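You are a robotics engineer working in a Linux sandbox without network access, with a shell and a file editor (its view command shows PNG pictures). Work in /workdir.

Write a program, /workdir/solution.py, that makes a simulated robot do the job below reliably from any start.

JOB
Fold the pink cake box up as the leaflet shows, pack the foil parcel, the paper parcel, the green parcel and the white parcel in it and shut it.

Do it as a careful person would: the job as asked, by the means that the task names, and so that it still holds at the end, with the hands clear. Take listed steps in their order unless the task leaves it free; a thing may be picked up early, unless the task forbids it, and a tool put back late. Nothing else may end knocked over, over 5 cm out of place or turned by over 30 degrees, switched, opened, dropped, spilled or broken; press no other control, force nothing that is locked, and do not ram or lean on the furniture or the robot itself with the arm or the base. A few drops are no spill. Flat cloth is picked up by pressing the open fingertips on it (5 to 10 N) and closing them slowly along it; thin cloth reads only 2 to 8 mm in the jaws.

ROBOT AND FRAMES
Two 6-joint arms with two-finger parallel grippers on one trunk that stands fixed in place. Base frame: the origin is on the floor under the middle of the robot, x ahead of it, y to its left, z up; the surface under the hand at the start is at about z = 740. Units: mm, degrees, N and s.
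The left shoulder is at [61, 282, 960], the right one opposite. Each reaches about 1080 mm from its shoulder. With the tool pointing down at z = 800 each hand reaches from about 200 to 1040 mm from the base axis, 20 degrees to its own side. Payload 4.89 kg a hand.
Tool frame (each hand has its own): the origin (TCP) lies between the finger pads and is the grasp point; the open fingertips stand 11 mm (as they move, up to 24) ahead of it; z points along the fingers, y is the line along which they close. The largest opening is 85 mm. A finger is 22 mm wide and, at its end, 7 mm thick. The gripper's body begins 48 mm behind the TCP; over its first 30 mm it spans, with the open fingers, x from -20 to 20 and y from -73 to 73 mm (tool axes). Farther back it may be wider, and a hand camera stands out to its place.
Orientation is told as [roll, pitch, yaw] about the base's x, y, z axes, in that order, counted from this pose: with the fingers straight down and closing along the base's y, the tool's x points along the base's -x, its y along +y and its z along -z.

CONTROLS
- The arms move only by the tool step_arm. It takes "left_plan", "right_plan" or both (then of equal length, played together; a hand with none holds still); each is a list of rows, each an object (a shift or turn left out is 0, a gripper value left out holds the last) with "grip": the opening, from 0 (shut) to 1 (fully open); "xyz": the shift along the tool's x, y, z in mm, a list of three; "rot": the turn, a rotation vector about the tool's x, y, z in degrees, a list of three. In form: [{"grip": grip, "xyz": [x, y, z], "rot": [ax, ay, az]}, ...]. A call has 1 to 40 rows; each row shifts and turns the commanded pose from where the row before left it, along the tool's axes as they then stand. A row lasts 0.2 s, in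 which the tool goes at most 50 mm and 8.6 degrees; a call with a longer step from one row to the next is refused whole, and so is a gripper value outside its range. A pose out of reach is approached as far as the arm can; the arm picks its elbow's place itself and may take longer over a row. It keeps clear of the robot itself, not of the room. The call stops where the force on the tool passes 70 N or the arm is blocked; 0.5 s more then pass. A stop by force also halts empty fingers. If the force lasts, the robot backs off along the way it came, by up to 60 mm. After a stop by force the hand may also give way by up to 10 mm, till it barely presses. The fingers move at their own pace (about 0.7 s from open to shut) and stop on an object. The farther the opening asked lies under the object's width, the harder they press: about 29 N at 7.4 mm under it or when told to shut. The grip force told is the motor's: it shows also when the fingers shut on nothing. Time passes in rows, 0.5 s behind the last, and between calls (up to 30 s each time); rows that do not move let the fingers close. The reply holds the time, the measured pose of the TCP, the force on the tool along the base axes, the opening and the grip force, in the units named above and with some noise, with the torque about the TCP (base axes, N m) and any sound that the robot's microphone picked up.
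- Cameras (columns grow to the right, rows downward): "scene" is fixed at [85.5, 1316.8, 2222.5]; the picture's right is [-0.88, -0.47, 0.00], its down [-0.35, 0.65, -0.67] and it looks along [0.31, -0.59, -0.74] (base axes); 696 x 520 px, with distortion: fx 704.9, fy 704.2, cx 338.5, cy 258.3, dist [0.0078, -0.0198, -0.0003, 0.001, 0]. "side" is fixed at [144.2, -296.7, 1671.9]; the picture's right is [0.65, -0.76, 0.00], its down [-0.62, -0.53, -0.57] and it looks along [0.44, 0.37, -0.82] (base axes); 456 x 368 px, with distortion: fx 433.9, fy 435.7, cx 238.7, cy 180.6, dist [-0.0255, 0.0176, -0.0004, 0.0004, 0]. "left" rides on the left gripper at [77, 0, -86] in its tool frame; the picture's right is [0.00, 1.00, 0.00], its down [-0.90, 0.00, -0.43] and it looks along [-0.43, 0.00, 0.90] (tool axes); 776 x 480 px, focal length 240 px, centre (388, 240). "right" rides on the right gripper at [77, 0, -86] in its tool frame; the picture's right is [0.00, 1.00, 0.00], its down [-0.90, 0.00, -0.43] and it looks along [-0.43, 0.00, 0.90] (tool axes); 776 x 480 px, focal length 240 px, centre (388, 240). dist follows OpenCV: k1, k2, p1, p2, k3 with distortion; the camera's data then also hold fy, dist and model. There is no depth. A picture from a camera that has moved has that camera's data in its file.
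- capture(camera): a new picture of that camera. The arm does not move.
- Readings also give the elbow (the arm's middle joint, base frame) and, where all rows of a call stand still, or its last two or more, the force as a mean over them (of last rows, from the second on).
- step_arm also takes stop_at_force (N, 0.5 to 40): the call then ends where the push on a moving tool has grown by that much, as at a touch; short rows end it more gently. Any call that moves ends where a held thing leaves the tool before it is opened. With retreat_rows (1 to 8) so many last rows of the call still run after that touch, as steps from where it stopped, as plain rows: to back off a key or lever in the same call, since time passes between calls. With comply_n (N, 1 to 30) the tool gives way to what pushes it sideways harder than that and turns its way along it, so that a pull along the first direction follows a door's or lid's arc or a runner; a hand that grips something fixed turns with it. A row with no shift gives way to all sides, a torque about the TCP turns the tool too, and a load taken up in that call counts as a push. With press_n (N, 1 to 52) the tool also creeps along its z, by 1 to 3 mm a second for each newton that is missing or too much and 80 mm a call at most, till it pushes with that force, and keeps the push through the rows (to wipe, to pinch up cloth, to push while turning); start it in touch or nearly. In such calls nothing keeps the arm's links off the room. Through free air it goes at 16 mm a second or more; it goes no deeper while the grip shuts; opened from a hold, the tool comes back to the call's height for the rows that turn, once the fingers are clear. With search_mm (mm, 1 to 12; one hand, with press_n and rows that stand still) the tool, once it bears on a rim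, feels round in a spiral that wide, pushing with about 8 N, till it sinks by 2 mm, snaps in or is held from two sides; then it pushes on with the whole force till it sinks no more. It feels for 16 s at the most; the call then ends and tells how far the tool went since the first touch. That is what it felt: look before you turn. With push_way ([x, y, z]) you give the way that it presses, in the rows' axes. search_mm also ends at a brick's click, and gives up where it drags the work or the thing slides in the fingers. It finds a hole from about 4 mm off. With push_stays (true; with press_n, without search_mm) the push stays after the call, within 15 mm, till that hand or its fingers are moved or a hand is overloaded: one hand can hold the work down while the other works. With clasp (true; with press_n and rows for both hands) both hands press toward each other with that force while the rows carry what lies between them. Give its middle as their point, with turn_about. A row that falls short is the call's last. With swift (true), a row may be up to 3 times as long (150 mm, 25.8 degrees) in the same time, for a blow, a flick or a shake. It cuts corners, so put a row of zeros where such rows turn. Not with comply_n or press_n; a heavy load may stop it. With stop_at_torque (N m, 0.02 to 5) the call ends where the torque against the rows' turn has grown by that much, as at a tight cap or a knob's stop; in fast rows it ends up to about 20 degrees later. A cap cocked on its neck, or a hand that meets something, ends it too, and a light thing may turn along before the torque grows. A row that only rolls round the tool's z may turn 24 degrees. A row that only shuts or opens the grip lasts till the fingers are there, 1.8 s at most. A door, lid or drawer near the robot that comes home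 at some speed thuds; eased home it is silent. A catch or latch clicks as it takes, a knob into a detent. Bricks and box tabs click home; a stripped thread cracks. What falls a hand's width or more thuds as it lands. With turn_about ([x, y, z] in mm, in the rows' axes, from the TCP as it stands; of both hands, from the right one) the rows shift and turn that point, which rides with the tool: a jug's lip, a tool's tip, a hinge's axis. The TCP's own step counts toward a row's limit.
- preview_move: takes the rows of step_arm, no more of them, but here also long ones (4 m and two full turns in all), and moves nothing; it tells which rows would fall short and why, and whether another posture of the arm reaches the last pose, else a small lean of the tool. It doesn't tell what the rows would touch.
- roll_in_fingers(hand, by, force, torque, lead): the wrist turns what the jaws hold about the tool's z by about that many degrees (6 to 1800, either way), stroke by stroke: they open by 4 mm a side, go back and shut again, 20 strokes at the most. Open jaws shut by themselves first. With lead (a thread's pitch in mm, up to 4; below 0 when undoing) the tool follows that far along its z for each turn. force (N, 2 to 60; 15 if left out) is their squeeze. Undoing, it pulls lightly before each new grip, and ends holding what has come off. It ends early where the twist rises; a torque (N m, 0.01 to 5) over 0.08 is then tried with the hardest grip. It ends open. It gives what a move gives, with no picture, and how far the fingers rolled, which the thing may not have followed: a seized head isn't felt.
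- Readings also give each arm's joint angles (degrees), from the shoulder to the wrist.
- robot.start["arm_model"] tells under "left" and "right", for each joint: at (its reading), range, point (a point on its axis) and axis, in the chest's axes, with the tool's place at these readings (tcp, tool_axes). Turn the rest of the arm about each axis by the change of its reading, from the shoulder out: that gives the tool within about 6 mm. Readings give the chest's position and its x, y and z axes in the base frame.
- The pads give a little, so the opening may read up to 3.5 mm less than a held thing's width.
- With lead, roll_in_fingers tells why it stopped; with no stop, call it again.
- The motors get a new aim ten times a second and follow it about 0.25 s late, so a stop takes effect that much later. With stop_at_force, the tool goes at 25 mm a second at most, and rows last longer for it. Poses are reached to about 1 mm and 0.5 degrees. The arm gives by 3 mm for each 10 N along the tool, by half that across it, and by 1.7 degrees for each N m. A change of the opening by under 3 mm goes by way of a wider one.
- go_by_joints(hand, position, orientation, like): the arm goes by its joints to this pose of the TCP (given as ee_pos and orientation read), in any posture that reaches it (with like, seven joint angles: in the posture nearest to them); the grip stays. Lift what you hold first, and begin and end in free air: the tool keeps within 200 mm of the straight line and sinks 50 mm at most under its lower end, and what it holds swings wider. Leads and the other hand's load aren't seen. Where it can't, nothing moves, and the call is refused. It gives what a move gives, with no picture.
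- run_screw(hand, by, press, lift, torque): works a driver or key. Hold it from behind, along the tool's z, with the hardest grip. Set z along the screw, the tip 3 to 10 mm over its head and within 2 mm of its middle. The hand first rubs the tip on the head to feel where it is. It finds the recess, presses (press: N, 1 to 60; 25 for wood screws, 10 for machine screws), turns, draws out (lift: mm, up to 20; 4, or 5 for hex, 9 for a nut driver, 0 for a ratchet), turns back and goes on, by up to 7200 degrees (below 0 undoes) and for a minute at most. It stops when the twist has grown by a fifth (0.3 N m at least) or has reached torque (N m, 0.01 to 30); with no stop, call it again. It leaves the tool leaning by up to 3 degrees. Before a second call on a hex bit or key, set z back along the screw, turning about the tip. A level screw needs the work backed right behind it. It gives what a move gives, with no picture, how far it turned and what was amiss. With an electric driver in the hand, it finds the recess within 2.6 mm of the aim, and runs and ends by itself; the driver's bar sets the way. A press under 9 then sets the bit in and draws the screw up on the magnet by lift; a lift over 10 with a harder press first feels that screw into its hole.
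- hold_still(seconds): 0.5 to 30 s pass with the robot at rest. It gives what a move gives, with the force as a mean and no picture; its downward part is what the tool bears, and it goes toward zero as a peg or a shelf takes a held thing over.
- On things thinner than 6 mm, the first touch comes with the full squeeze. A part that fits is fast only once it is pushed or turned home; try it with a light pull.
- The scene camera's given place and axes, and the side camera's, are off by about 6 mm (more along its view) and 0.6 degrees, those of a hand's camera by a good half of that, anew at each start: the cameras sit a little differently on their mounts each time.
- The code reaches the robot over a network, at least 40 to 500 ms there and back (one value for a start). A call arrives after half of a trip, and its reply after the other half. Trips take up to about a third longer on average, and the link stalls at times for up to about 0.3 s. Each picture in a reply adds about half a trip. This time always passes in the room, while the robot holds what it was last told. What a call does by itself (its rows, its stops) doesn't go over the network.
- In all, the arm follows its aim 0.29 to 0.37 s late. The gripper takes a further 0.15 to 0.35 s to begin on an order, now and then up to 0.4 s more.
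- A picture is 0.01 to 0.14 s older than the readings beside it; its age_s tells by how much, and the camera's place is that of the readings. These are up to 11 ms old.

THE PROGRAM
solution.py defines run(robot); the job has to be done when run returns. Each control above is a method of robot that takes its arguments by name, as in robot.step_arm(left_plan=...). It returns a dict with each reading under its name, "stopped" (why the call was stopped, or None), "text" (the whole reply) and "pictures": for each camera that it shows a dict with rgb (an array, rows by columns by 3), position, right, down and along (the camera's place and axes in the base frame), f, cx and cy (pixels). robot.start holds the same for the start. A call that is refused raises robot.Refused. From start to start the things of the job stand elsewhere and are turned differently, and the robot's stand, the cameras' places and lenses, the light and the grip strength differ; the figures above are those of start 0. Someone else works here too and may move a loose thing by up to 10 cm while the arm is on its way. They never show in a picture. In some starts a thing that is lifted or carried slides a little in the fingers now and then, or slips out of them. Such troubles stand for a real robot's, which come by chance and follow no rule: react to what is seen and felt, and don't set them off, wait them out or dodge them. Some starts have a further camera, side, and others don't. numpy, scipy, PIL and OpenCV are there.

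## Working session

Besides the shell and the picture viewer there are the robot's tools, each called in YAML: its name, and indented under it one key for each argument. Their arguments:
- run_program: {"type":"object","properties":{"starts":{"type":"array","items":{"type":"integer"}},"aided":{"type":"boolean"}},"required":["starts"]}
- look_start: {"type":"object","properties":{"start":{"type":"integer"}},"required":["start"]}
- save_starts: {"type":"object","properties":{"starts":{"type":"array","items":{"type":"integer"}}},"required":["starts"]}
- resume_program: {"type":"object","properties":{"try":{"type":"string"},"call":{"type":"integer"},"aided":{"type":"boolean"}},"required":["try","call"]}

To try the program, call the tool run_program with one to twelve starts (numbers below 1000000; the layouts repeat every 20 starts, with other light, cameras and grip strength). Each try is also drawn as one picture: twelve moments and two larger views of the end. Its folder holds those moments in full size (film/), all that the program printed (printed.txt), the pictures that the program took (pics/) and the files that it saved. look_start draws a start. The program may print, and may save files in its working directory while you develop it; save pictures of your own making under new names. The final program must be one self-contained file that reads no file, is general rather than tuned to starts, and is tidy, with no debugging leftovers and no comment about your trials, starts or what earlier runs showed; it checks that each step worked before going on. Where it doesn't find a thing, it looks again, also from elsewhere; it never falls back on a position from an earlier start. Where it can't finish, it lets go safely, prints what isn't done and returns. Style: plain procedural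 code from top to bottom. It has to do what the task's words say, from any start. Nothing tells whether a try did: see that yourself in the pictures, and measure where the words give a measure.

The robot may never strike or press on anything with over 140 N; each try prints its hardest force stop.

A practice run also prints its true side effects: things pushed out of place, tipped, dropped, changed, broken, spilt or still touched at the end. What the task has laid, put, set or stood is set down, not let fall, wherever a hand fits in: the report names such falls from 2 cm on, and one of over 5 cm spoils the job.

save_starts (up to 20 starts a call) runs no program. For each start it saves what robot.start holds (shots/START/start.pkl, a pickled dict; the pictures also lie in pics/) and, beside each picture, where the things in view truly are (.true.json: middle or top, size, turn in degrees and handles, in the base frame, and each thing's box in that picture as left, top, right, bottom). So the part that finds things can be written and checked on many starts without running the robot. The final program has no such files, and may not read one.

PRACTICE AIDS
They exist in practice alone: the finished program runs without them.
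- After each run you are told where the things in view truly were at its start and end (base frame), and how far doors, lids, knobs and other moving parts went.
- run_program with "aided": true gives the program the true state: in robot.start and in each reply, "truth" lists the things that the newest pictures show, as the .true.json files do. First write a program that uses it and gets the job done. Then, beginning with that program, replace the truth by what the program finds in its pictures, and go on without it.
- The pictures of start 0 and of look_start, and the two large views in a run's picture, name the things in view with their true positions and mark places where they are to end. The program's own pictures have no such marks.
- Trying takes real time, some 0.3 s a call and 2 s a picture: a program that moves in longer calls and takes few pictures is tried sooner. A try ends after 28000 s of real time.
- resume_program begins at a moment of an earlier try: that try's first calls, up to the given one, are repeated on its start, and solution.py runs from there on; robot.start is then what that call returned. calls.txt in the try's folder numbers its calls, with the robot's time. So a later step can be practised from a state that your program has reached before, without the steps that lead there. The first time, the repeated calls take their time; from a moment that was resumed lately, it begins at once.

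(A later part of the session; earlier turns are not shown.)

```bash
cd /workdir; cat src/c_see.py src/d_room.py src/e_look.py src/g_pack.py; nproc; ls runs | tail -8
```

```text
# ---------------------------------------------------------------- pictures

# Half of the open gripper as its own camera sees it: pixels from the middle column, and rows.
OPEN_GRIPPER = [(0, 392), (85, 392), (76, 330), (76, 272), (108, 272), (166, 330), (258, 350), (380, 480)]


def make_view(hand, picture):
    """A hand camera's picture, with the maps that the fits below work on."""
    rgb = cv2.GaussianBlur(picture['rgb'].astype(np.float32), (0, 0), 0.7) + 8
    red, green, blue = rgb.transpose(2, 0, 1)
    tint = (red - green) / (red + green) - 0.7 * np.maximum((green - blue) / (green + blue), -0.03)
    pink = cv2.morphologyEx((tint > 0.095).astype(np.uint8), cv2.MORPH_CLOSE, np.ones((3, 3), np.uint8))
    hidden = np.ones_like(pink)
    hidden[3:-3, 3:-3] = 0
    cv2.fillPoly(hidden, [np.array([(picture['cx'] + s * dx, y) for s in (-1, 1) for dx, y in OPEN_GRIPPER[::s]], np.int32)], 1)
    depth = cv2.distanceTransform(1 - pink, cv2.DIST_L2, 5) - cv2.distanceTransform(pink, cv2.DIST_L2, 5) + pink - 0.5
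    return SimpleNamespace(
        hand=hand, rgb=rgb, shade=np.log(rgb).transpose(2, 0, 1).copy(), pink=pink, hidden=hidden, depth=cv2.GaussianBlur(depth, (0, 0), 0.8),
        votes=(2.0 * pink - 1).astype(np.float32) * (1 - hidden),
        position=vec(*picture['position']), axes=np.array([picture[k] for k in ('right', 'down', 'along')], float).T,
        f=picture['f'], centre=vec(picture['cx'], picture['cy']))


def camera_of(view, mount=None):
    """The camera's place and axes, with the error of its mount taken out."""
    mount = S.mount[view.hand] if mount is None else mount
    return view.position + view.axes @ mount[:3], view.axes @ Rotation.from_rotvec(mount[3:], degrees=True).as_matrix()


def to_pixels(view, points, mount=None):
    position, axes = camera_of(view, mount)
    p = (points - position) @ axes
    return p[..., :2] / np.maximum(p[..., 2:], 10) * view.f + view.centre


def to_plane(view, pixels, z):
    position, axes = camera_of(view)
    rays = np.c_[(pixels - view.centre) / view.f, np.ones(len(pixels))] @ axes.T
    return position + rays * ((z - position[2]) / np.minimum(rays[:, 2], -0.05))[:, None]


def sample(image, pixels, outside=0.0):
    return map_coordinates(image, pixels.T[::-1], order=1, cval=outside, output=float)


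def draw_box(view, place, folds):
    mask = np.zeros(view.pink.shape, np.uint8)
    for outline in folded(folds).values():
        cv2.fillPoly(mask, [np.round(to_pixels(view, on_table(place, outline)) * 8).astype(np.int32)], 1, shift=3)
    return mask


def pink_covered(views, place, folds):
    """Pink pixels less others under the box, as it would show."""
    return sum(cv2.sumElems(view.votes * draw_box(view, place, folds))[0] for view in views)


def skyline(view, place, folds):
    """For each panel, the points of its rim that lie on the box's visible outline."""
    inner = cv2.erode(draw_box(view, place, folds), np.ones((5, 5), np.uint8))
    points = {}
    for name, rim in folded(folds, RIMS).items():
        pixels = to_pixels(view, on_table(place, rim))
        points[name] = RIMS[name][(sample(inner, pixels) < 0.2) & (sample(view.hidden, pixels, 1) < 0.1)]
    return points


def fit_outline(views, place, folds, loose=(), mounts=()):
    """Draws the box's outline onto the pictures. The creases and camera mounts named may give too.

    Returns the place, the folds, the mounts and the share of the outline that was found."""
    def unpack(x):
        bent = dict(folds, **dict(zip(loose, x[3:])))
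        moved = dict(S.mount, **dict(zip(mounts, x[3 + len(loose):].reshape(-1, 6))))
        return x[:3], bent, moved

    def misses(x):
        at, bent, moved = unpack(x)
        gaps = []
        for view, points in zip(views, skylines):
            rim = on_table(at, np.vstack(list(folded(bent, points).values())))
            gaps.append(sample(view.depth, to_pixels(view, rim, moved[view.hand]), 30))
        return np.concatenate(gaps)

    def cost(x):
        gaps = misses(x)
        return np.r_[np.sign(gaps) * reach * np.sqrt(np.log1p((gaps / reach) ** 2)), (x - first) / spread]

    first = x = np.concatenate([place, [folds.get(name, 0) for name in loose]] + [S.mount[hand] for hand in mounts])
    spread = np.array([50, 50, 20] + [4] * len(loose) + [1.5, 1.5, 1.5, 0.15, 0.15, 0.15] * len(mounts))
    for reach in (6, 2.5, 1):
        skylines = [skyline(view, *unpack(x)[:2]) for view in views]
        x = x + least_squares(lambda d: cost(x + d), np.zeros(len(x)), diff_step=None, max_nfev=15).x
    gaps = misses(x)
    return (*unpack(x), np.sum(abs(gaps) < 2) / max(len(gaps), 60))


def search_box(view, folds):
    """The best place for the box over the greatest pink patch on the table, or None."""
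    count, blobs, stats, middles = cv2.connectedComponentsWithStats(cv2.morphologyEx(view.pink, cv2.MORPH_OPEN, np.ones((7, 7), np.uint8)))
    best = (0, None)
    for blob in np.argsort(-stats[1:, cv2.CC_STAT_AREA])[:2] + 1:
        middle = to_plane(view, np.argwhere(blobs == blob)[::7, ::-1], TABLE).mean(axis=0)
        for angle in range(-180, 180, 10):
            place = vec(*middle[:2], angle)
            for _ in range(2):
                shown = np.argwhere(draw_box(view, place, folds)[::3, ::3] > view.hidden[::3, ::3]) * 3
                if len(shown):
                    place[:2] += (middle - to_plane(view, shown[:, ::-1], TABLE).mean(axis=0))[:2]
            best = max(best, (pink_covered([view], place, folds), place), key=lambda found: found[0])
    return best[1]


# ---------------------------------------------------------------- room on the table

CELL = 4
CELLS = np.stack(np.meshgrid(np.arange(160, 1040, CELL), np.arange(-400, 800, CELL), TABLE, indexing='ij'), axis=-1)[:, :, 0]


def map_table(views):
    """The table's front edge as a line, and for each cell how far off the nearest other thing stands."""
    marked, seen = np.zeros((2, *CELLS.shape[:2]))
    for view in views:
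        shade = np.log(cv2.GaussianBlur(view.rgb, (0, 0), 1))
        slope = np.hypot(*np.gradient(shade, axis=(0, 1))).max(axis=2)
        unseen = view.hidden | cv2.dilate(draw_box(view, S.place, S.folds) & view.pink, np.ones((9, 9), np.uint8))
        pixels = to_pixels(view, CELLS.reshape(-1, 3))
        shown = sample(unseen, pixels, 1).reshape(seen.shape) < 0.1
        rough = shown & (sample(slope, pixels).reshape(seen.shape) > 0.03)
        marked += shown * cv2.dilate(rough.astype(np.uint8), np.ones((3, 3), np.uint8))
        seen += shown
    blocked = marked > 0.7 * seen

    x, y = CELLS[..., 0], CELLS[..., 1]
    lines = [(slant, x0) for slant in np.arange(-0.12, 0.13, 0.01) for x0 in range(170, 430, CELL)]
    front = max(lines, key=lambda line: np.sum(blocked & (abs(x - np.polyval(line, y)) < CELL)))
    blocked &= x > np.polyval(front, y) + 16
    _, blobs, stats, _ = cv2.connectedComponentsWithStats(blocked.astype(np.uint8))
    blocked &= stats[blobs, cv2.CC_STAT_AREA] > 40
    return front, CELL * cv2.distanceTransform((~blocked).astype(np.uint8), cv2.DIST_L2, 5)


def crowding(place, points):
    """How hard these points of the box frame come up against other things."""
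    cells = (on_table(place, points) - CELLS[0, 0])[:, :2] / CELL
    return np.sum(np.maximum(0, 14 - sample(S.room, cells[:, ::-1])) ** 2) / 10


def footprint(*hand_spots):
    rim = np.vstack(list(folded(S.folds, RIMS).values()))
    return np.vstack([rim[rim[:, 2] < 45]] + [[(u + du, v + dv, 0) for du in range(-20, 21, 5) for dv in (-10, 0)] for u, v in hand_spots])


def free_place(wish, points):
    """The place nearest to the wished one where these points of the box frame have room."""
    offsets = [vec(dx, dy, da) for dx in range(-20, 21, 10) for dy in range(-80, 81, 10) for da in range(-10, 11, 5)]
    return wish + min(offsets, key=lambda d: crowding(wish + d, points) + np.linalg.norm(d * (2, 1, 4)))


def free_route(start, goal):
    """Places from here to there, bowed as far as it takes to get the card past other things."""
    def route(bow):
        def middle(place):
            return np.r_[on_table(place, (70, 0, 0))[:2], place[2]]
        line = [middle(start) + k * (middle(goal) - middle(start)) + bow * min(1, 4 * k, 4 - 4 * k) for k in np.linspace(0, 1, 25)]
        return [np.r_[on_table(place, (-70, 0, 0))[:2], place[2]] for place in line]

    points = footprint()
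    bows = [vec(dx, dy, 0) for dx in range(-100, 61, 20) for dy in range(-60, 61, 15)]
    return route(min(bows, key=lambda bow: np.mean([crowding(place, points) for place in route(bow)]) + np.linalg.norm(bow) / 3))


# ---------------------------------------------------------------- looking at the box

def snap(hand):
    wait(0.5)
    return make_view(hand, S.robot.capture(camera=hand)['pictures'][hand])


def view_from(hand, x, y, height, yaw):
    """A picture taken with the hand's camera at this height over a point of the table."""
    axes = tool(yaw)
    reach(hand, (vec(x, y, TABLE + height) - axes @ vec(77, 0, -86), axes, 85), height - 86)
    return snap(hand)


def wide_views(offset):
    views = [view_from('right', x + offset, y, 490, yaw) for x, y, yaw in ((430, 0, 0), (540, 0, 90), (660, 100, 170))]
    park('right')
    return views


def find_box(views, folds):
    guesses = [guess for guess in (search_box(view, folds) for view in views) if guess is not None]
    return max(guesses, key=lambda guess: pink_covered(views, guess, folds), default=None)


def survey():
    """Finds the flat blank, and by it the errors of the camera mounts; then maps the table."""
    for offset in (0, 60, -40):
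        views = wide_views(offset)
        place = find_box(views, S.folds)
        if place is None:
            continue
        x, y, _ = on_table(place, (70, 0, 0))
        views += [view_from('left', x - 110, y, 470, 0), view_from('left', min(x, 560), y + 110, 450, -90)]
        park('left')
        place, _, mount, share = fit_outline(views, place, S.folds, mounts=('left', 'right'))
        if share > 0.55:
            S.place, S.mount = vec(*place[:2], wrap(place[2] - 45) + 45), mount
            S.front, S.room = map_table(views)
            return
    raise GiveUp('the flat box was not found')


def measure_box(views, place, creases):
    """Tries every angle for the creases in doubt, then fits the whole outline."""
    def merit(name, angle):
        return pink_covered(views, place, {**folds, name: angle}) - abs(angle - S.folds[name])

    folds = dict(S.folds)
    loose = [name for name in ('front wall', 'back wall', 'lid', 'flap', 'left outer wall', 'right outer wall') if folds[name]]
    for _ in range(2):
        place, folds, _, _ = fit_outline(views, place, folds, loose)
        for name in creases:
            folds[name] = max([folds[name], *range(-60 if name == 'lid' else -30 if 'ear' in name else 0, 121, 6)], key=lambda angle: merit(name, angle))
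    place, folds, _, share = fit_outline(views, place, folds, sorted({*loose, *creases}))
    return place, folds, share


def look(creases=()):
    """Finds the box anew, first where it should be, and measures the creases named."""
    x, y, _ = on_table(S.place, (30, 0, 0))
    views = [view_from('left', x - 30, y, 400, 0)]
    park('left')
    views.append(view_from('right', x, y - 190, 370, 90))
    park('right')
    place, folds, share = measure_box(views, S.place, creases)
    for offset in (0, 60):
        if share < 0.55:
            views = views + wide_views(offset)
            guess = find_box(views, S.folds)
            if guess is not None:
                place, folds, share = measure_box(views, guess, creases)
    if share < 0.55:
        raise GiveUp('the box was not found again')
    S.place, S.folds = vec(*place[:2], wrap(place[2] - 45) + 45), folds


# ---------------------------------------------------------------- parcels

LYING, ON_EDGE = vec(90, 35, 21), vec(90, 21, 35)
SEATS = {'foil': 35, 'paper': -35, 'green': 10, 'white': -17}


def outline_contrast(view, place, size):
    """How well a block at this place stands out from what is round it, from 0 to 1."""
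    corners = np.array([(u, v, z) for u in (-0.5, 0.5) for v in (-0.5, 0.5) for z in (0, 1)]) * size + UP * 3
    pixels = to_pixels(view, on_table(place, corners))
    hull = pixels[cv2.convexHull(pixels.astype(np.float32), returnPoints=False)[:, 0]]
    sides = np.roll(hull, -1, axis=0) - hull
    lengths = np.linalg.norm(sides, axis=1)
    points = (hull + sides * np.linspace(0.1, 0.9, 12)[:, None, None]).reshape(-1, 2)
    normals = np.tile(sides[:, ::-1] * (1, -1) / lengths[:, None], (12, 1))
    steps = [sample(plane, points + normals) - sample(plane, points - normals) for plane in view.shade]
    return np.average(np.tanh(np.abs(steps).max(axis=0) / 0.3) * (1 - sample(view.hidden, points, 1)), weights=np.tile(lengths, 12))


def wrapping(view, place, size):
    """Which parcel this is, by its top beside the label; None if it is none. Foil has parts darker than the label."""
    def colours(along, across):
        patch = np.array([(u, v * size[1], size[2] + 3) for u in along for v in np.linspace(-across, across, 11)])
        return np.array([sample(plane, to_pixels(view, on_table(place, patch))) for plane in view.shade])

    ends, label = colours([*range(-39, -29), *range(30, 40)], 0.27), colours(range(-20, 21), 0.17)
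    red, green, blue = np.median(ends, axis=1)
    if green - max(red, blue) > 0.15:
        return 'green'
    if green - blue > 0.3 and red - green > 0.15:
        return 'paper'
    if abs(red - green) < 0.16 and abs(green - blue) < 0.2:
        return 'foil' if np.percentile(ends[1], 10) < np.percentile(label[1], 85) - 0.08 else 'white'


def find_parcels(view, middle, span):
    """The parcels that show within a span of a point: name -> place and size."""
    def side_pair(edges, blur, apart, axis):
        edges = cv2.dilate(cv2.blur(edges, blur), np.ones((3, 3)))
        return np.roll(edges, int(apart / 4), axis) * np.roll(edges, -int(apart / 4), axis)

    ticks = np.arange(-span - 50, span + 50, 2.0)
    grid = np.stack(np.meshgrid(ticks, ticks, LYING[2] + 3, indexing='ij'), axis=-1)[:, :, 0]
    peaks = []
    for angle in range(0, 180, 6):
        points = on_table((*middle[:2], angle), grid)
        pixels = to_pixels(view, points).astype(np.float32)
        shown = cv2.remap(view.hidden, pixels, None, cv2.INTER_NEAREST, borderValue=1) == 0
        top = np.array([cv2.remap(plane, pixels, None, cv2.INTER_LINEAR) for plane in view.shade])
        ends, flanks = (np.tanh(np.abs(change).max(axis=0) / 0.12) * shown for change in np.gradient(top, axis=(1, 2)))
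        for size in (LYING, ON_EDGE):
            fit = (side_pair(flanks, (1, 40), size[1], 1) * side_pair(ends, (int(size[1] * 0.4), 1), size[0], 0)) ** 0.25
            best = (fit > 0.5) & (fit == cv2.dilate(fit, np.ones((11, 11)))) & (np.linalg.norm(grid[..., :2], axis=2) < span)
            peaks += [(fit[i, j] - 0.1 * (size is ON_EDGE), vec(*points[i, j, :2], angle), size) for i, j in np.argwhere(best)]

    found, tried = {}, []
    for _, place, size in sorted(peaks, key=lambda peak: -peak[0]):
        if len(tried) < 12 and all(np.linalg.norm((place - other)[:2]) > 22 for other in tried):
            tried.append(place)
            fit = minimize(lambda at: -outline_contrast(view, at, size), place, method='Nelder-Mead',
                           options={'initial_simplex': place + 3 * np.r_[[np.zeros(3)], np.eye(3)], 'xatol': 0.2, 'fatol': 1})
            name = wrapping(view, fit.x, size)
            if name and -fit.fun > (found[name].contrast if name in found else 0.6):
                found[name] = SimpleNamespace(place=fit.x, size=size, contrast=-fit.fun)
    return found


def look_into_box():
    """Notes the box's place and, in the box frame, those of the parcels in it."""
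    look(['lid'])
    x, y, _ = on_table(S.place, (-10, 0, 0))
    parcels = find_parcels(view_from('right', x, y, 310, S.place[2]), S.place, 110)
    S.packed = {name: in_frame(S.place, (*parcel.place[:2], 0))[:2] for name, parcel in parcels.items()}
    S.packed = {name: spot for name, spot in S.packed.items() if abs(spot[0]) < 55 and abs(spot[1]) < 90}


def over_parcel(parcel, height, opening=None):
    return vec(*parcel.place[:2], TABLE + height + 22), tool(wrap(parcel.place[2] - 30, 180) + 30), opening


def hover_over(name):
    """Finds a parcel and holds the open hand over it, till a close picture shows it lying there."""
    beside = on_table(S.place, (0, -120, 0))
    for x, y, yaw in ((530, -150, 0), (560, -260, 90), (*beside[:2], 90), (400, -200, 0), (640, -120, 0)):
        view = view_from('right', x, y, 400, yaw)
        parcel = find_parcels(view, to_plane(view, vec(388, 165)[None], TABLE)[0], 270).get(name)
        for _ in range(3):
            if parcel:
                reach('right', over_parcel(parcel, 110, 85), 200)
                earlier, parcel = parcel, find_parcels(snap('right'), parcel.place, 120).get(name)
                if parcel and np.linalg.norm((parcel.place - earlier.place)[:2]) < 15:
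                    return parcel
    raise Trouble(f'the {name} parcel was not found')


def set_down(lowest, width):
    move('right', [lowest], speed=1.5, stop_at_force=3, carrying=True)
    grip('right', width + 5)
    move('right', [lifted(S.aim['right'], 140)], speed=20)


def pack(name):
    """Parcels go in near the middle, where the jaws have room, and over the low front part of the side wall."""
    def in_box(u, v, height):
        return pose((u, v, height), tool(), ahead=22)

    parcel = hover_over(name)
    width = parcel.size[1]
    move('right', [over_parcel(parcel, 45, width + 16)], speed=20)
    if move('right', [over_parcel(parcel, 8)], speed=5, stop_at_force=4) and measured('right')[0][2] > TABLE + 36:
        raise Trouble('the fingers came down on something')
    grip('right', width - 5)
    if abs(opening_of('right') - width) > 3:
        grip('right', width + 16)
        raise Trouble('the parcel is not between the fingers')
    try:
        move('right', [over_parcel(parcel, 45)], speed=10, carrying=True)
        way = [over_parcel(parcel, 95), in_box(-12, -170, 95), in_box(-5, SEATS[name], 93), in_box(4, SEATS[name], 18)]
        move('right', way, speed=30, carrying=True)
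    except Trouble:
        if abs(opening_of('right') - width) < 3:
            reach('right', over_parcel(parcel, 30), 110, speed=25)
            set_down(over_parcel(parcel, 0), width)
        raise
    set_down(in_box(4, SEATS[name], 0), width)


def spread_pair():
    """Opening fingers push the first two parcels out to the side walls."""
    middle = (S.packed['foil'] + S.packed['paper']) / 2
    reach('right', pose((*middle, 35), tool(), 0), 140, speed=25)
    if move('right', [pose((*middle, 6), tool())], speed=5, stop_at_force=4):
        raise Trouble('the fingers came down on something')
    move('right', [pose((middle[0], middle[1] * (1 - opening / 85), 6), tool(), opening, tips(opening)) for opening in range(5, 86, 5)])
    move('right', [pose((middle[0], 0, 12), tool(), 76, 14), lifted(shifted(S.aim['right']), 140)], speed=20)


def nudge_green():
    """A shut finger pushes the third parcel up to the first, to make room for the last."""
    u, v = S.packed['green']
    reach('right', pose((u, v - 35, 35), tool(), 0), 140, speed=25)
    if move('right', [pose((u, v - 35, 6), tool())], speed=5, stop_at_force=4):
        raise Trouble('the fingers came down on something')
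    move('right', [pose((u, 8, 6), tool())], speed=3, stop_at_force=8)
    move('right', [pose((u, 4, 10), tool()), pose((u, 4, 140), tool())], speed=20)
2
039_start12
039_start13
039_start15
039_start17
039_start3
039_start8
040_start18
040_start5
```

```bash
cd /workdir; sed -i 's/extra = \[l for l in r\[.text.\].split(.\\n.) if not l.startswith((.time., .left_., .right_., .chest., .stops so far.))\]/extra = [l for l in r["text"].split("\\n") if not l.startswith(("time", "left_", "right_", "chest", "stops so far")) and "joints allow" not in l]/' dev/hook.py; grep -n "joints allow" dev/hook.py | head; grep -m2 "joints allow" runs/040_start5/log.txt | cut -c1-400; cat dev/st.py | sed -n 1,400p | grep -n "def " 
```

```text
38:        extra = [l for l in r["text"].split("\n") if not l.startswith(("time", "left_", "right_", "chest", "stops so far")) and "joints allow" not in l]
1 l[440 658 347] F[0 0 1] left joints allow a turn about the tool's z of: [120.0, -220.0] f[ 746 -232   14]65 g[ 632 -183   14]63 p[ 689 -208   14]64 w[ 575 -158   14]62 box[451 199 741  -1]
2 r[505  -4 392] F[1 0 0] right joints allow a turn about the tool's z of: [140.0, -200.0] 
1:def pry(h, H, n, L, R, z=150, top=46):
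11:def arc(H, n, R, a, r=50):
15:def front_wall():
23:def carry(c, a, fold=False):
33:    def at(t): return W(V(-66, v, 1)+29*V(sin(t-90), 0, cos(t-90)), rot([0, 1, 0], t-90)@R)
40:def back_wall():
46:def plough():
49:    def at(a, r, v, lu, lv): return W(V(66, v, 0)+r*V(cos(a), 0, sin(a))+10*V(sin(a), 0, -cos(a))*min(1, a/20)+UP*max(0, 9.5-a), tool(-90, lu, lv))
62:def ear(s, e):
66:    def at(a, r=46):
79:def ears():
84:def side(s):
89:def ramp(s):
91:    def at(d, z, lean): return W([-8, s*d, z], tool(-90*s, 0, s*lean))
98:def roll(s):
100:    def at(t, d=0, z=0, r=50, slack=0):
```

```bash
cd /workdir; sed -n 60,140p dev/st.py; for r in 040_start5 040_start18; do sed -i -E "s/ ?(left|right) joints allow a turn about the tool's z of: \[[^]]*\]//g" runs/$r/log.txt; done; sed -n '/^#10/,/^#13/p' runs/040_start5/log.txt | cut -c1-170 | head -120
```

```text
    move({'right': [W([135, -215, 60], tool(-90, 25, -40)), W([60, -300, 200], tool(-45))]})
    move({'left': [raised('left', 200), (V(480, 560, 1100), R0)]})
def ear(s, e):
    """s: side, e: +1 back, -1 front"""
    h = HAND[s]; wall = ('back' if e > 0 else 'front'); name = f'{h} {wall} ear'; WATCH[:] = [name, wall+' wall']
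    phi = 82; up = V(e*cos(phi), 0, sin(phi)); inw = V(-e*sin(phi), 0, cos(phi)); out = V(0, s, 0)
    def at(a, r=46):
        d = out*cos(a)+inw*sin(a); nn = out*sin(a)-inw*cos(a)
        R = tool(-90*s, e*np.interp(a, [-40, 0, 40, 90, 150], [12, 8, 0, -18, -28]), s*np.interp(a, [0, 60, 120, 170], [38, 33, 15, 5]))
        return W(V(e*66, s*103.5, 1)+up*18+d*r+nn*(1+np.hypot(7*nn[0], 11*nn[1])), R, 0)
    a0 = -40 if e > 0 else -20; p = at(a0); p = (p[0]+S.B@V(e*18, s*4, 2), p[1], 0); q = (p[0]+S.B@V(0, s*80, 30), p[1], 0)
    move({h: over(h, q, 110)+[p]})
    move({h: [at(a) for a in range(a0, 71, 10)]}, v=12, tag='ear70'); need(ang(name) > 50)
    for k in range(3):
        if not move({h: [(at(a)[0]+UP*k*4, at(a)[1]) for a in range(80, 141, 10)]}, v=5, stop_at_force=5, tag='ear140'): break
        move({h: [at(55)]})
    need(ang(name) > 120); wait(15)
    move({h: [at(a) for a in range(130, 39, -10)]}, v=12, tag='back')
    move({h: [(S.aim[h][0]+S.B@V(0, s*50, 70), S.aim[h][1])]})
def ears():
    hold('right', 0, -205, tool(90, 0, -20), g=1, z=120, N=35)
    ear(1, -1); ear(1, 1)
    hold('left', 0, 205, tool(-90, 0, 20), g=1, N=35)
    ear(-1, -1); ear(-1, 1)
def side(s):
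    h = HAND[s]; o = HAND[-s]; WATCH[:] = [h+' outer wall', h+' wall top', h+' inner wall', h+' front ear', h+' back ear', 'front wall', 'back wall']
    move({h: over(h, W([-8, s*260, 120], tool(-90*s), 0), 150)})
    hold(o, -8, -s*45, tool(90*s, 0, -s*18), z=150, N=28)
    pry(h, (-8, s*172), (0, s), 65.5, tool(-90*s), z=100)
def ramp(s):
    h = HAND[s]; WATCH[:] = [h+' outer wall', h+' wall top', h+' inner wall', h+' front ear', h+' back ear']
    def at(d, z, lean): return W([-8, s*d, z], tool(-90*s, 0, s*lean))
    move({h: [at(270, 45, 0)]}, v=10)
    move({h: [at(262, 40, 38), at(255, 9.5, 38)]}, v=10)
    move({h: [at(215, 10, 38)]}, v=5, stop_at_force=8, tag='in')
    move({h: [at(*k) for k in ((200, 11, 47), (185, 12, 47), (170, 15, 47), (152, 25, 47), (135, 40, 40), (122, 48, 30), (117, 50, 25))]}, v=6, tag='ramp')
    need(ang(h+' outer wall') > 80); wait(10)
    move({h: [at(150, 35, 35), at(215, 40, 40), at(260, 90, 40)]}, v=15, tag='ease')
def roll(s):
    h = HAND[s]; WATCH[:] = [h+' outer wall', h+' wall top', h+' inner wall', h+' front ear', h+' back ear', 'front wall', 'back wall']
    def at(t, d=0, z=0, r=50, slack=0):
        """t: how far the inner wall has turned; d, z: shift of the whole; slack: the inner finger alone stands farther out"""
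        lean = (180-t)/2; w = 2*r*sin(lean)+7*cos(lean)-slack
        p = V(0, s*(103.3+d+slack/2*cos(lean)), 64+z-slack/2*sin(lean)*0)+(r*cos(lean)-3.5*sin(lean))*V(0, -s*sin(lean), -cos(lean))
        return W(p, tool(0, 0, s*lean), min(w/85, 1), reach(w))
    move({h: [at(90, 160, 50), at(90, 150, 25)]})
    move({h: [at(*k) for k in ((90, 95, 28), (90, 55, 42), (90, 28, 38), (90, 10, 24), (90, 3, 12), (90, 7, 4, 50, 3))]}, v=8, tag='straddle')
    way = [at(t, np.interp(t, [100, 130, 170], [6, 4, 0]), np.interp(t, [140, 180], [0, 6]), 50, np.interp(t, [100, 160], [5, 0])) for t in range(100, 171, 10)]
    move({h: way[:4]}, v=3, w=2.5, tag='roll130'); move({h: way[4:]}, v=3, w=2.5, tag='roll170')
    move({h: [W([0, s*103.3, 26], tool(0, -38, 0), 0.13)]}, v=5, w=4, tag='lean')
    move({h: [(*S.aim[h], 0.06)]*3}, tag='light')
    o = HAND[-s]; R = tool(45*s, 8, -s*25)
    move({o: [raised(o, 110), W([36, s*70, 125], R, 0), W([36, s*101, 80], R)]}, v=20)
    move({o: [W([36, s*101, 55], R)]}, v=1, stop_at_force=3, tag='touch')
    move({o: [S.aim[o]]*8}, press_n=32, push_way=list(S.aim[o][1].T @ -UP), tag='press')
    move({o: [W([36, s*70, 125], R, 0), W([0, -s*150, 200], R)]})
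    move({h: [(*S.aim[h], 0.3)]*3+[raised(h, 150)]}, tag='clear')
#10 call 188 t929 raise the left wall
  act
189 r[-11 -39  17] F[ 0 -1  0] 
190 r[-12 -39   3] F[0 1 2] TOUCH RFE=75
191 r[-12 -38   2] F[-7 -5 27] FW=82 box[508 281 741   0]
192 l[-10 259   6] F[0 1 1] 
193 l[ -9 261   0] F[0 0 0] TOUCH 
194 l[ -9 254   0] F[ 1 -1  2] TOUCH 
195 l[ -9 250   0] F[-1  7  4] 
196 l[ -9 227  49] F[0 7 7] LIW=40 LWT=10
197 l[ -8 268  44] F[ 0 -1  1] LIW=16 LWT=0
198 l[ -8 256   9] F[1 0 0] 
199 l[ -8 214   9] F[0 0 0] LIW=23 LOW=7 LWT=5
200 l[ -8 117  49] F[0 2 0] LBE=92 LFE=92 LIW=16 LOW=91 LWT=1 RFE=72
202 l[ -8 259  92] F[-1  0  0] LFE=80
203 l[ -7 309 152] F[-1  0  0] LBE=83
204 r[-12 -62  66] F[0 1 0] 
205 r[-13 -63  76] F[0 0 0] 
206 l[-65 378 349] F[ 0  0 -1] 
207 r[ -71 -458  346] F[0 0 0] LOW=50
208 l[ 80   0 301] F[-1 -1  0] 
211 l[-67 379 351] F[-1  0  0] 
212 r[  29 -114  271] F[ 0 -1  0] 
215 r[ -69 -461  347] F[0 0 0] 
215 == look [509.6 279.9   0.1] err[ 0.6 -1.   0.1] FLAP=8/-0 LIW=12/16 RFE=88/71 share0.92 cpu1.1 
#11 call 215 t1070 raise the right wall
  act
216 l[-6 39 15] F[-1  0  1] 
217 l[-5 39  3] F[0 0 0] TOUCH 
218 l[-5 39  2] F[-5 -1 26] LOW=45
219 r[  -9 -259    8] F[0 0 1] LFE=77
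220 r[  -7 -256    0] F[ 0 -1  0] TOUCH 
221 r[  -8 -248    0] F[ 0 -2  0] TOUCH box[510 281 741   0]
222 r[  -8 -247    1] F[  0 -11   0] 
223 r[  -7 -221   51] F[-1 -6  6] RIW=43 RWT=10 box[510 283 741   0]
224 r[  -8 -268   44] F[1 0 0] RIW=18 RWT=0
225 r[  -8 -254   10] F[1 1 0] 
226 r[  -9 -215   10] F[ 0 -1  1] RIW=24 ROW=5 RWT=4
227 r[  -8 -116   49] F[0 0 0] RBE=89 RFE=89 RIW=18 ROW=88 RWT=1
229 r[  -6 -258   89] F[0 0 0] 
230 r[  -8 -313  150] F[0 0 1] RBE=83
231 l[-6 64 69] F[ 0  0 -1] 
232 l[-5 63 79] F[0 0 0] 
233 l[-68 379 347] F[-1  0  0] ROW=48
234 r[ -68 -462  348] F[0 0 1] 
235 l[ 76  -3 304] F[-1  0  0] 
238 l[-65 377 352] F[0 0 1] 
239 r[  28 -116  269] F[0 0 0] 
242 r[ -68 -463  350] F[ 0  0 -1] 
242 == look [511.  281.8   0.1] err[ 0.  -1.1  0.1] FLAP=9/-0 RFE=71/88 ROW=54/48 RIW=9/18 share0.91 cpu1.2 
#12 call 242 t1219 lock the right wall
  act
243 l[-7 41 14] F[1 2 0] 
244 l[-7 41  3] F[0 0 1] TOUCH 
245 l[-8 41  2] F[-3  0 25] LOW=40
246 r[  -3 -243   91] F[0 0 0] w76.1 
247 r[  -4 -233   67] F[ 0  0 -1] w76.1 
248 r[ -4 -89  46] F[0 0 1] w73.5 RBE=89 RIW=74 ROW=89 RWT=15
249 r[ -5 -90  27] F[0 0 4] w46.6 RIW=115 RWT=19
250 l[ -7  80 118] F[-1 -1  0] 
251 l[ -8  81 126] F[0 0 0] 
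252 r[ -4 -99  21] F[ 1 -1  1] w20.5 RIW=120 RWT=42 box[510 281 744   0]
253 r[  -4 -104   28] F[0 0 0] w11.4 RWT=55
254 r[  -5 -104   28] F[ 0 -1 -1] w6.5 RIW=124
255 l[  34 -101   80] F[ 0 -1  0] BW=83
256 l[  36 -101   70] F[0 1 1] TOUCH 
257 l[  35 -101   67] F[-6  1 29] RIW=104 RWT=77
258 l[ 36 -71 115] F[-1  0  0] box[511 283 742   1]
259 l[ -1 150 198] F[0 0 0] 
PRINT While trying to lock the right wall: the tabs did not click
260 l[ 10 182 272] F[0 0 0] 
261 r[  -6 -104   29] F[0 0 0] w28.0 RWT=73
262 r[ -54 -105   92] F[ 0 -1  1] w28.0 
263 l[-71 377 348] F[ 1 -1  0] 
264 r[ -71 -465  351] F[0 0 0] 
265 l[ 74  -5 305] F[0 0 0] 
268 l[-74 377 350] F[-1  1  0] 
269 r[  26 -113  274] F[0 0 0] 
272 r[ -71 -464  351] F[0 1 0] 
272 == look [511.3 279.8   1.1] err[ 1.2 -2.2  0.1] FLAP=6/-0 ROW=90/90 RWT=90/73 RIW=90/106 share0.90 cpu1.1 
#13 call 272 t1354 move the box to where the hands can work on it
```

```bash
cd /workdir; ls runs | tr '\n' ' '; cat runs/031*/log.txt | cut -c1-220 | tail -30; echo; cat runs/032*/log.txt | cut -c1-220 | tail -50
```

```text
002_start3 003_start3 004_start3 005_start3 006_start3 007_start3 008_start0 009_start0 010_start0 011_start3 012_start0 013_start0 014_start0 015_start14 016_start14 017_start14 018_start14 018_start18 019_start18 020_start18 021_start18 022_start18 023_start18 024_start18 025_start18 026_start18 027_start18 028_start18 029_start18 030_start18 031_start18 032_start18 033_start18 034_start18 035_start18 036_start18 037_start18 038_start18 039_start12 039_start13 039_start15 039_start17 039_start3 039_start8 040_start18 040_start5 149 loosen r:[ -25 -103   19] F[0.2 0.8 0.1] w10.8 ROW=90 RWT=51 RIW=126 FW=85 box531,284,741 2 t0
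151 lean r:[  -1 -104   28] F[-1.  2.  1.] w11.2 ROW=90 RWT=50 RIW=128 FW=85
152 light r:[  -1 -103   27] F[2.1 3.  0.4] w6.0 ROW=90 RWT=53 RIW=126 FW=85
155 over l:[  36 -103   84] F[-0.7  0.2  0.4] ROW=90 RWT=55 RIW=125 FW=85 box531,283,741 2 t0
156 touch l:[  36 -102   68] F[-0.2  0.1  0.3] ROW=90 RWT=55 RIW=125 FW=85
157 p15 l:[  36 -101   66] F[-3.4  0.2 11.9] ROW=90 RWT=82 RIW=98 FW=85
158 p25 l:[  36 -101   65] F[-6.3  0.  25.9] heard: click, click ROW=90 RWT=92 RIW=88 FW=85
159 p35 l:[  37 -101   64] F[-6.6  0.8 31.8] ROW=90 RWT=96 RIW=84 FW=85
160 p48 l:[  37 -100   64] F[-11.2   0.1  47.1] ROW=90 RWT=97 RIW=83 FW=85
161 off l:[ -1  96 185] F[-0.3 -0.4 -1. ] ROW=90 RWT=97 RIW=83 FW=85 box531,284,741 2 t0
163 open r:[  -3 -105   29] F[ 0.5 -0.   0.5] w25.1 ROW=90 RWT=96 RIW=83 FW=85 box531,283,741 2 t0
164 clear r:[  -1 -104  133] F[ 0.1 -0.1 -0.1] w25.1 ROW=90 RWT=96 RIW=83 FW=85
165    cap right FW=85 LBE=84 LLW=0 LID=-33 RBE=-34 RFE=90 RIW=83 RLW=24 ROW=90 RWT=96 box531,283,741 2 t0

73 back l:[-45 145  22] F[-0.9  0.2 -0.2] LFE=84
76 ear70 l:[ 30 132  25] F[ 0.3 -0.2 -0.5] LBE=68
77 ear140 l:[31 76 25] F[-0.7  2.6  2.2] LBE=140 BW=84
79 back l:[ 46 145  23] F[ 0.3 -0.4 -0.4] LBE=83
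83 hold l:[  1 205   5] F[-2.8 -5.8 34. ] LBE=83
86 ear70 r:[ -29 -129   23] F[-1.1 -0.3 -0.2] RFE=69
87 ear140 r:[-30 -74  23] F[-0.4 -0.6  0.5] RFE=141 FW=87
89 back r:[ -46 -145   22] F[0.6 0.  0.4] RFE=84
92 ear70 r:[  30 -130   24] F[ 0.1 -0.8 -0.4] RBE=69
93 ear140 r:[ 31 -75  25] F[-0.3 -1.2  1.1] RBE=139 BW=83
95 back r:[  47 -145   21] F[-0.2 -0.4  0.5] RBE=83
97    cap scene LBE=83 LFE=84 LIW=1 LOW=-0 LWT=-0 RBE=83 RIW=1 RLW=24 ROW=0 RWT=-1 box510,280,741 0 t0
   located [510.2 280.5] 0.1 4
102 hold l:[-9 45  4] F[-5.7 -2.3 28.3] RIW=1 RFE=84 FW=87 BW=80 box510,281,741 0 t0
105 edge r:[  -8 -248    1] F[-0.6  1.   0. ] ROW=0 RWT=-0 RIW=0 RFE=84 FW=87 BW=80 box511,281,741 0 t0
107 pried r:[  -7 -222   50] F[-0.8 -6.8  7.2] ROW=-0 RWT=10 RIW=42 RFE=84 FW=87 BW=80 box511,283,741 0 t0
111 in r:[  -9 -215   10] F[-1.  -0.2 -0.6] ROW=5 RWT=4 RIW=23 RFE=84 box512,283,741 0 t0
112 ramp r:[  -9 -117   50] F[-0.2 -1.1 -1.3] ROW=87 RWT=1 RIW=17 RFE=89 RBE=89
114 ease r:[  -8 -259   89] F[-0.6  0.3 -0.1] RWT=1 RIW=17 RFE=84
116 straddle r:[ -1 -87  45] F[0.8 0.7 1.4] w73.2 ROW=86 RWT=22 RIW=71 RFE=89 RBE=89 FW=85 BW=79
117 roll130 r:[ -1 -90  25] F[-0.6  0.4  0.4] w46.5 ROW=90 RWT=19 RIW=119 RFE=90 RBE=90 FW=85 BW=81
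118 roll170 r:[ -1 -97  19] F[ 0.4 -2.4  0.8] w18.2 stopped in row 10 (left hand): the force on the tool passed its limit at 70 N (the readings are from after the stop); the commanded pose is now the measured one ROW=90 
119 hold l:[-6 47  4] F[-6.3 -2.2 28.9] ROW=90 RWT=46 RIW=120 RFE=90 RBE=90 FW=85 BW=83 box513,282,741 0 t0
120 roll170 r:[  -1 -100   18] F[ 1.7 -5.   0.5] w9.2 stopped in row 2 (right hand): the held thing left the tool; the commanded pose is now the measured one ROW=90 RWT=49 RIW=127 RFE=90 RBE=90 FW=85 BW=83
121 roll170 r:[  0 -97  19] F[-0.8 -0.9 -0.3] w16.4 ROW=90 RWT=43 RIW=124 RFE=90 RBE=90 FW=85 BW=83
122 lean r:[  1 -98  22] F[ 1.9 -2.4 -0.6] w12.5 stopped in row 7 (right hand): the held thing left the tool; the commanded pose is now the measured one ROW=90 RWT=44 RIW=127 RFE=90 RBE=90 FW=85 BW=83 box514,283,741 0 t0
123 lean r:[   0 -102   26] F[ 0.2  2.9 -0.5] w11.3 ROW=90 RWT=50 RIW=127 RFE=90 RBE=90 FW=85 BW=83
124 light r:[   0 -102   26] F[1.8 4.7 0.3] w5.8 ROW=90 RWT=55 RIW=125 RFE=90 RBE=90 FW=85 BW=83
127 touch l:[  36 -101   69] F[-0.2 -0.2  1. ] ROW=90 RWT=56 RIW=124 RFE=90 RBE=90 FW=85 BW=84 box514,282,741 0 t0
128 press l:[  36 -101   66] F[-7.4  1.  30.5] heard: click, click ROW=90 RWT=88 RIW=93 RFE=90 RBE=90 FW=85 BW=84 box514,282,742 0 t0
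131 clear r:[   0 -103  131] F[ 0.1  0.7 -0.5] w25.1 ROW=90 RWT=88 RIW=91 RFE=90 RBE=90 FW=85 BW=85 box514,282,741 0 t0
132    cap scene BW=85 FW=85 LLW=0 LID=-32 RBE=90 RFE=90 RIW=91 RLW=24 ROW=90 RWT=88 box514,282,741 0 t0
   located [514.  281.9] 0.0 3
136 hold r:[ -8 -44   5] F[-5.2 -4.1 28.4] LIW=0 LFE=83 FW=85 BW=85
139 edge l:[ -8 248   0] F[0.5 2.9 1.1] LOW=0 LWT=-0 LIW=0 FW=85 BW=85 box515,282,741 0 t0
141 pried l:[ -8 225  50] F[-1.   5.8  6.7] LOW=-0 LWT=11 LIW=41 FW=85 BW=85
145 in l:[ -7 242  10] F[ 0.  -0.2  0.3] LOW=0 LWT=1 LIW=17
146 ramp l:[ -8 119  50] F[-0.5  0.2 -0.1] LOW=87 LWT=1 LIW=16 LFE=89 LBE=89
148 ease l:[ -9 261  89] F[ 0.2  0.4 -0.9] LWT=1 LIW=16 box516,282,741 0 t0
150 straddle l:[ 0 89 45] F[ 0.1 -0.2  1.3] w73.5 LOW=85 LWT=27 LIW=67 LFE=89 LBE=89
151 roll130 l:[ 0 90 25] F[ 0.4 -0.4  0.8] w46.6 LOW=87 LWT=25 LIW=111 LFE=89 LBE=89
152 roll170 l:[ 0 97 18] F[0.5 5.3 0.2] w18.8 stopped in row 9 (left hand): the held thing left the tool; the commanded pose is now the measured one LOW=90 LWT=31 LIW=133 LFE=90 LBE=90
153 roll170 l:[ 0 98 19] F[1.1 1.9 0.1] w16.4 LOW=90 LWT=36 LIW=130 LFE=90 LBE=90
154 lean l:[  0 100  22] F[-1.  -0.7 -2.2] w13.7 stopped in row 9 (left hand): the held thing left the tool; the commanded pose is now the measured one LOW=90 LWT=41 LIW=129 LFE=90 LBE=90
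155 lean l:[ -1 103  26] F[-0.4 -2.3 -1.5] w11.8 LOW=90 LWT=46 LIW=129 LFE=90 LBE=90
156 light l:[ -1 103  26] F[-1.  -1.1 -0.4] w6.4 LOW=90 LWT=54 LIW=125 LFE=90 LBE=90
159 touch r:[ 36 101  68] F[0.8 0.1 1.6] LOW=90 LWT=55 LIW=124 LFE=90 LBE=90 FW=85 BW=85 box517,282,741 0 t0
160 press r:[ 36 102  65] F[-7.4 -3.3 30.7] heard: click, click LOW=90 LWT=92 LIW=88 LFE=90 LBE=90 FW=85 BW=85 box518,282,743 1 t1
163 clear l:[  2 103 131] F[-0.3  0.1 -0.5] w25.0 LOW=90 LWT=91 LIW=88 LFE=90 LBE=90 FW=85 box517,282,741 0 t0
164    cap scene FW=85 LBE=90 LFE=90 LIW=88 LLW=0 LOW=90 LWT=91 LID=-32 RLW=24 RWT=88 box517,282,741 0 t0
```

```bash
cd /workdir; sed -n '1,12p;186,216p' runs/040_start5/calls.txt | cut -c1-150; grep '^#' runs/040_start5/log.txt; sed -n '/^#2/,/^#3/p' runs/040_start18/log.txt | cut -c1-190 | head -24
```

```text
1 3.6 s step_arm
2 7.2 s step_arm
3 8.5 s hold_still
4 8.8 s capture
5 12.8 s step_arm
6 14.1 s hold_still
7 14.4 s capture
8 18.1 s step_arm
9 19.4 s hold_still
10 19.7 s capture
11 25.6 s step_arm
12 29.9 s step_arm
186 612.4 s hold_still
187 612.7 s capture
188 616.6 s step_arm
189 621.5 s step_arm
190 625.6 s step_arm
191 627.3 s step_arm
192 631.2 s step_arm
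193 636.4 s step_arm
194 641.4 s step_arm
195 643.2 s step_arm
196 650.9 s step_arm
197 653.5 s step_arm
198 656.4 s step_arm
199 659.2 s step_arm
200 665.0 s step_arm
201 675.8 s hold_still
202 679.4 s step_arm
203 682.0 s step_arm
204 684.4 s step_arm
205 685.5 s step_arm
206 689.8 s step_arm
207 693.8 s step_arm
208 697.1 s step_arm
209 698.5 s hold_still
210 698.8 s capture
211 702.3 s step_arm
212 706.0 s step_arm
213 707.3 s hold_still
214 707.6 s capture
215 711.8 s step_arm
216 716.3 s step_arm
#1 call 18 t41 slide the blank away from the table edge
#2 call 18 t41 lift the front wall
#3 call 44 t159 fold the front wall
#4 call 62 t283 move the box to where the hands can work on it
#5 call 62 t283 lift the right wing
#6 call 85 t390 fold the back wall
#7 call 110 t552 move the box to where the hands can work on it
#8 call 126 t607 fold in the left ears
#9 call 158 t779 fold in the right ears
#10 call 188 t929 raise the left wall
#11 call 215 t1070 raise the right wall
#12 call 242 t1219 lock the right wall
#13 call 272 t1354 move the box to where the hands can work on it
#2 call 18 t38 lift the front wall
  act
19 l[ 45 -56  17] F[1 0 0] 
20 l[ 46 -54   4] F[1 0 1] TOUCH 
21 l[ 46 -54   2] F[ 0  9 28] 
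22 r[-148  -53    7] F[1 0 0] 
23 r[-146  -54    0] F[0 0 0] TOUCH 
24 r[-140  -54    1] F[-1  1  0] TOUCH 
25 r[-139  -55    1] F[-10  -1   3] box[547 197 741  90]
26 r[-116  -55   48] F[-9  2  5] FW=48
27 r[-92 -55  61] F[-12   7  33] FW=73
28 r[-47 -55  58] F[16  4 41] FW=115
30 r[-96 -57  59] F[-1  2  5] stopped in row 7 (right hand): the force on the tool passed its limit at 79 N (the readings are from after the stop); the commanded pose is now the measured one
PRINT While trying to lift the front wall: the right hand was stopped: stopped in row 7 (right hand): the force on the tool passed its limit at 79 N (the readings are from after the stop); t
31 r[-98 -57 138] F[0 0 0] 
32 l[ 91 -57  70] F[0 0 0] 
33 l[ 89 -54  70] F[ 1  0 -1] 
34 l[463 104 350] F[0 0 0] 
35 r[-379  103  347] F[0 0 0] 
36 l[ 30 -48 302] F[ 0  0 -1] 
39 l[465 108 349] F[0 0 0] 
40 r[-82  -1 272] F[0 0 0] 
43 r[-376  103  347] F[1 0 1] 
43 == look [548.3 199.6  90.4] err[-0.2 -0.4 -0.2] FW=67/66 share0.94 cpu0.4 
```

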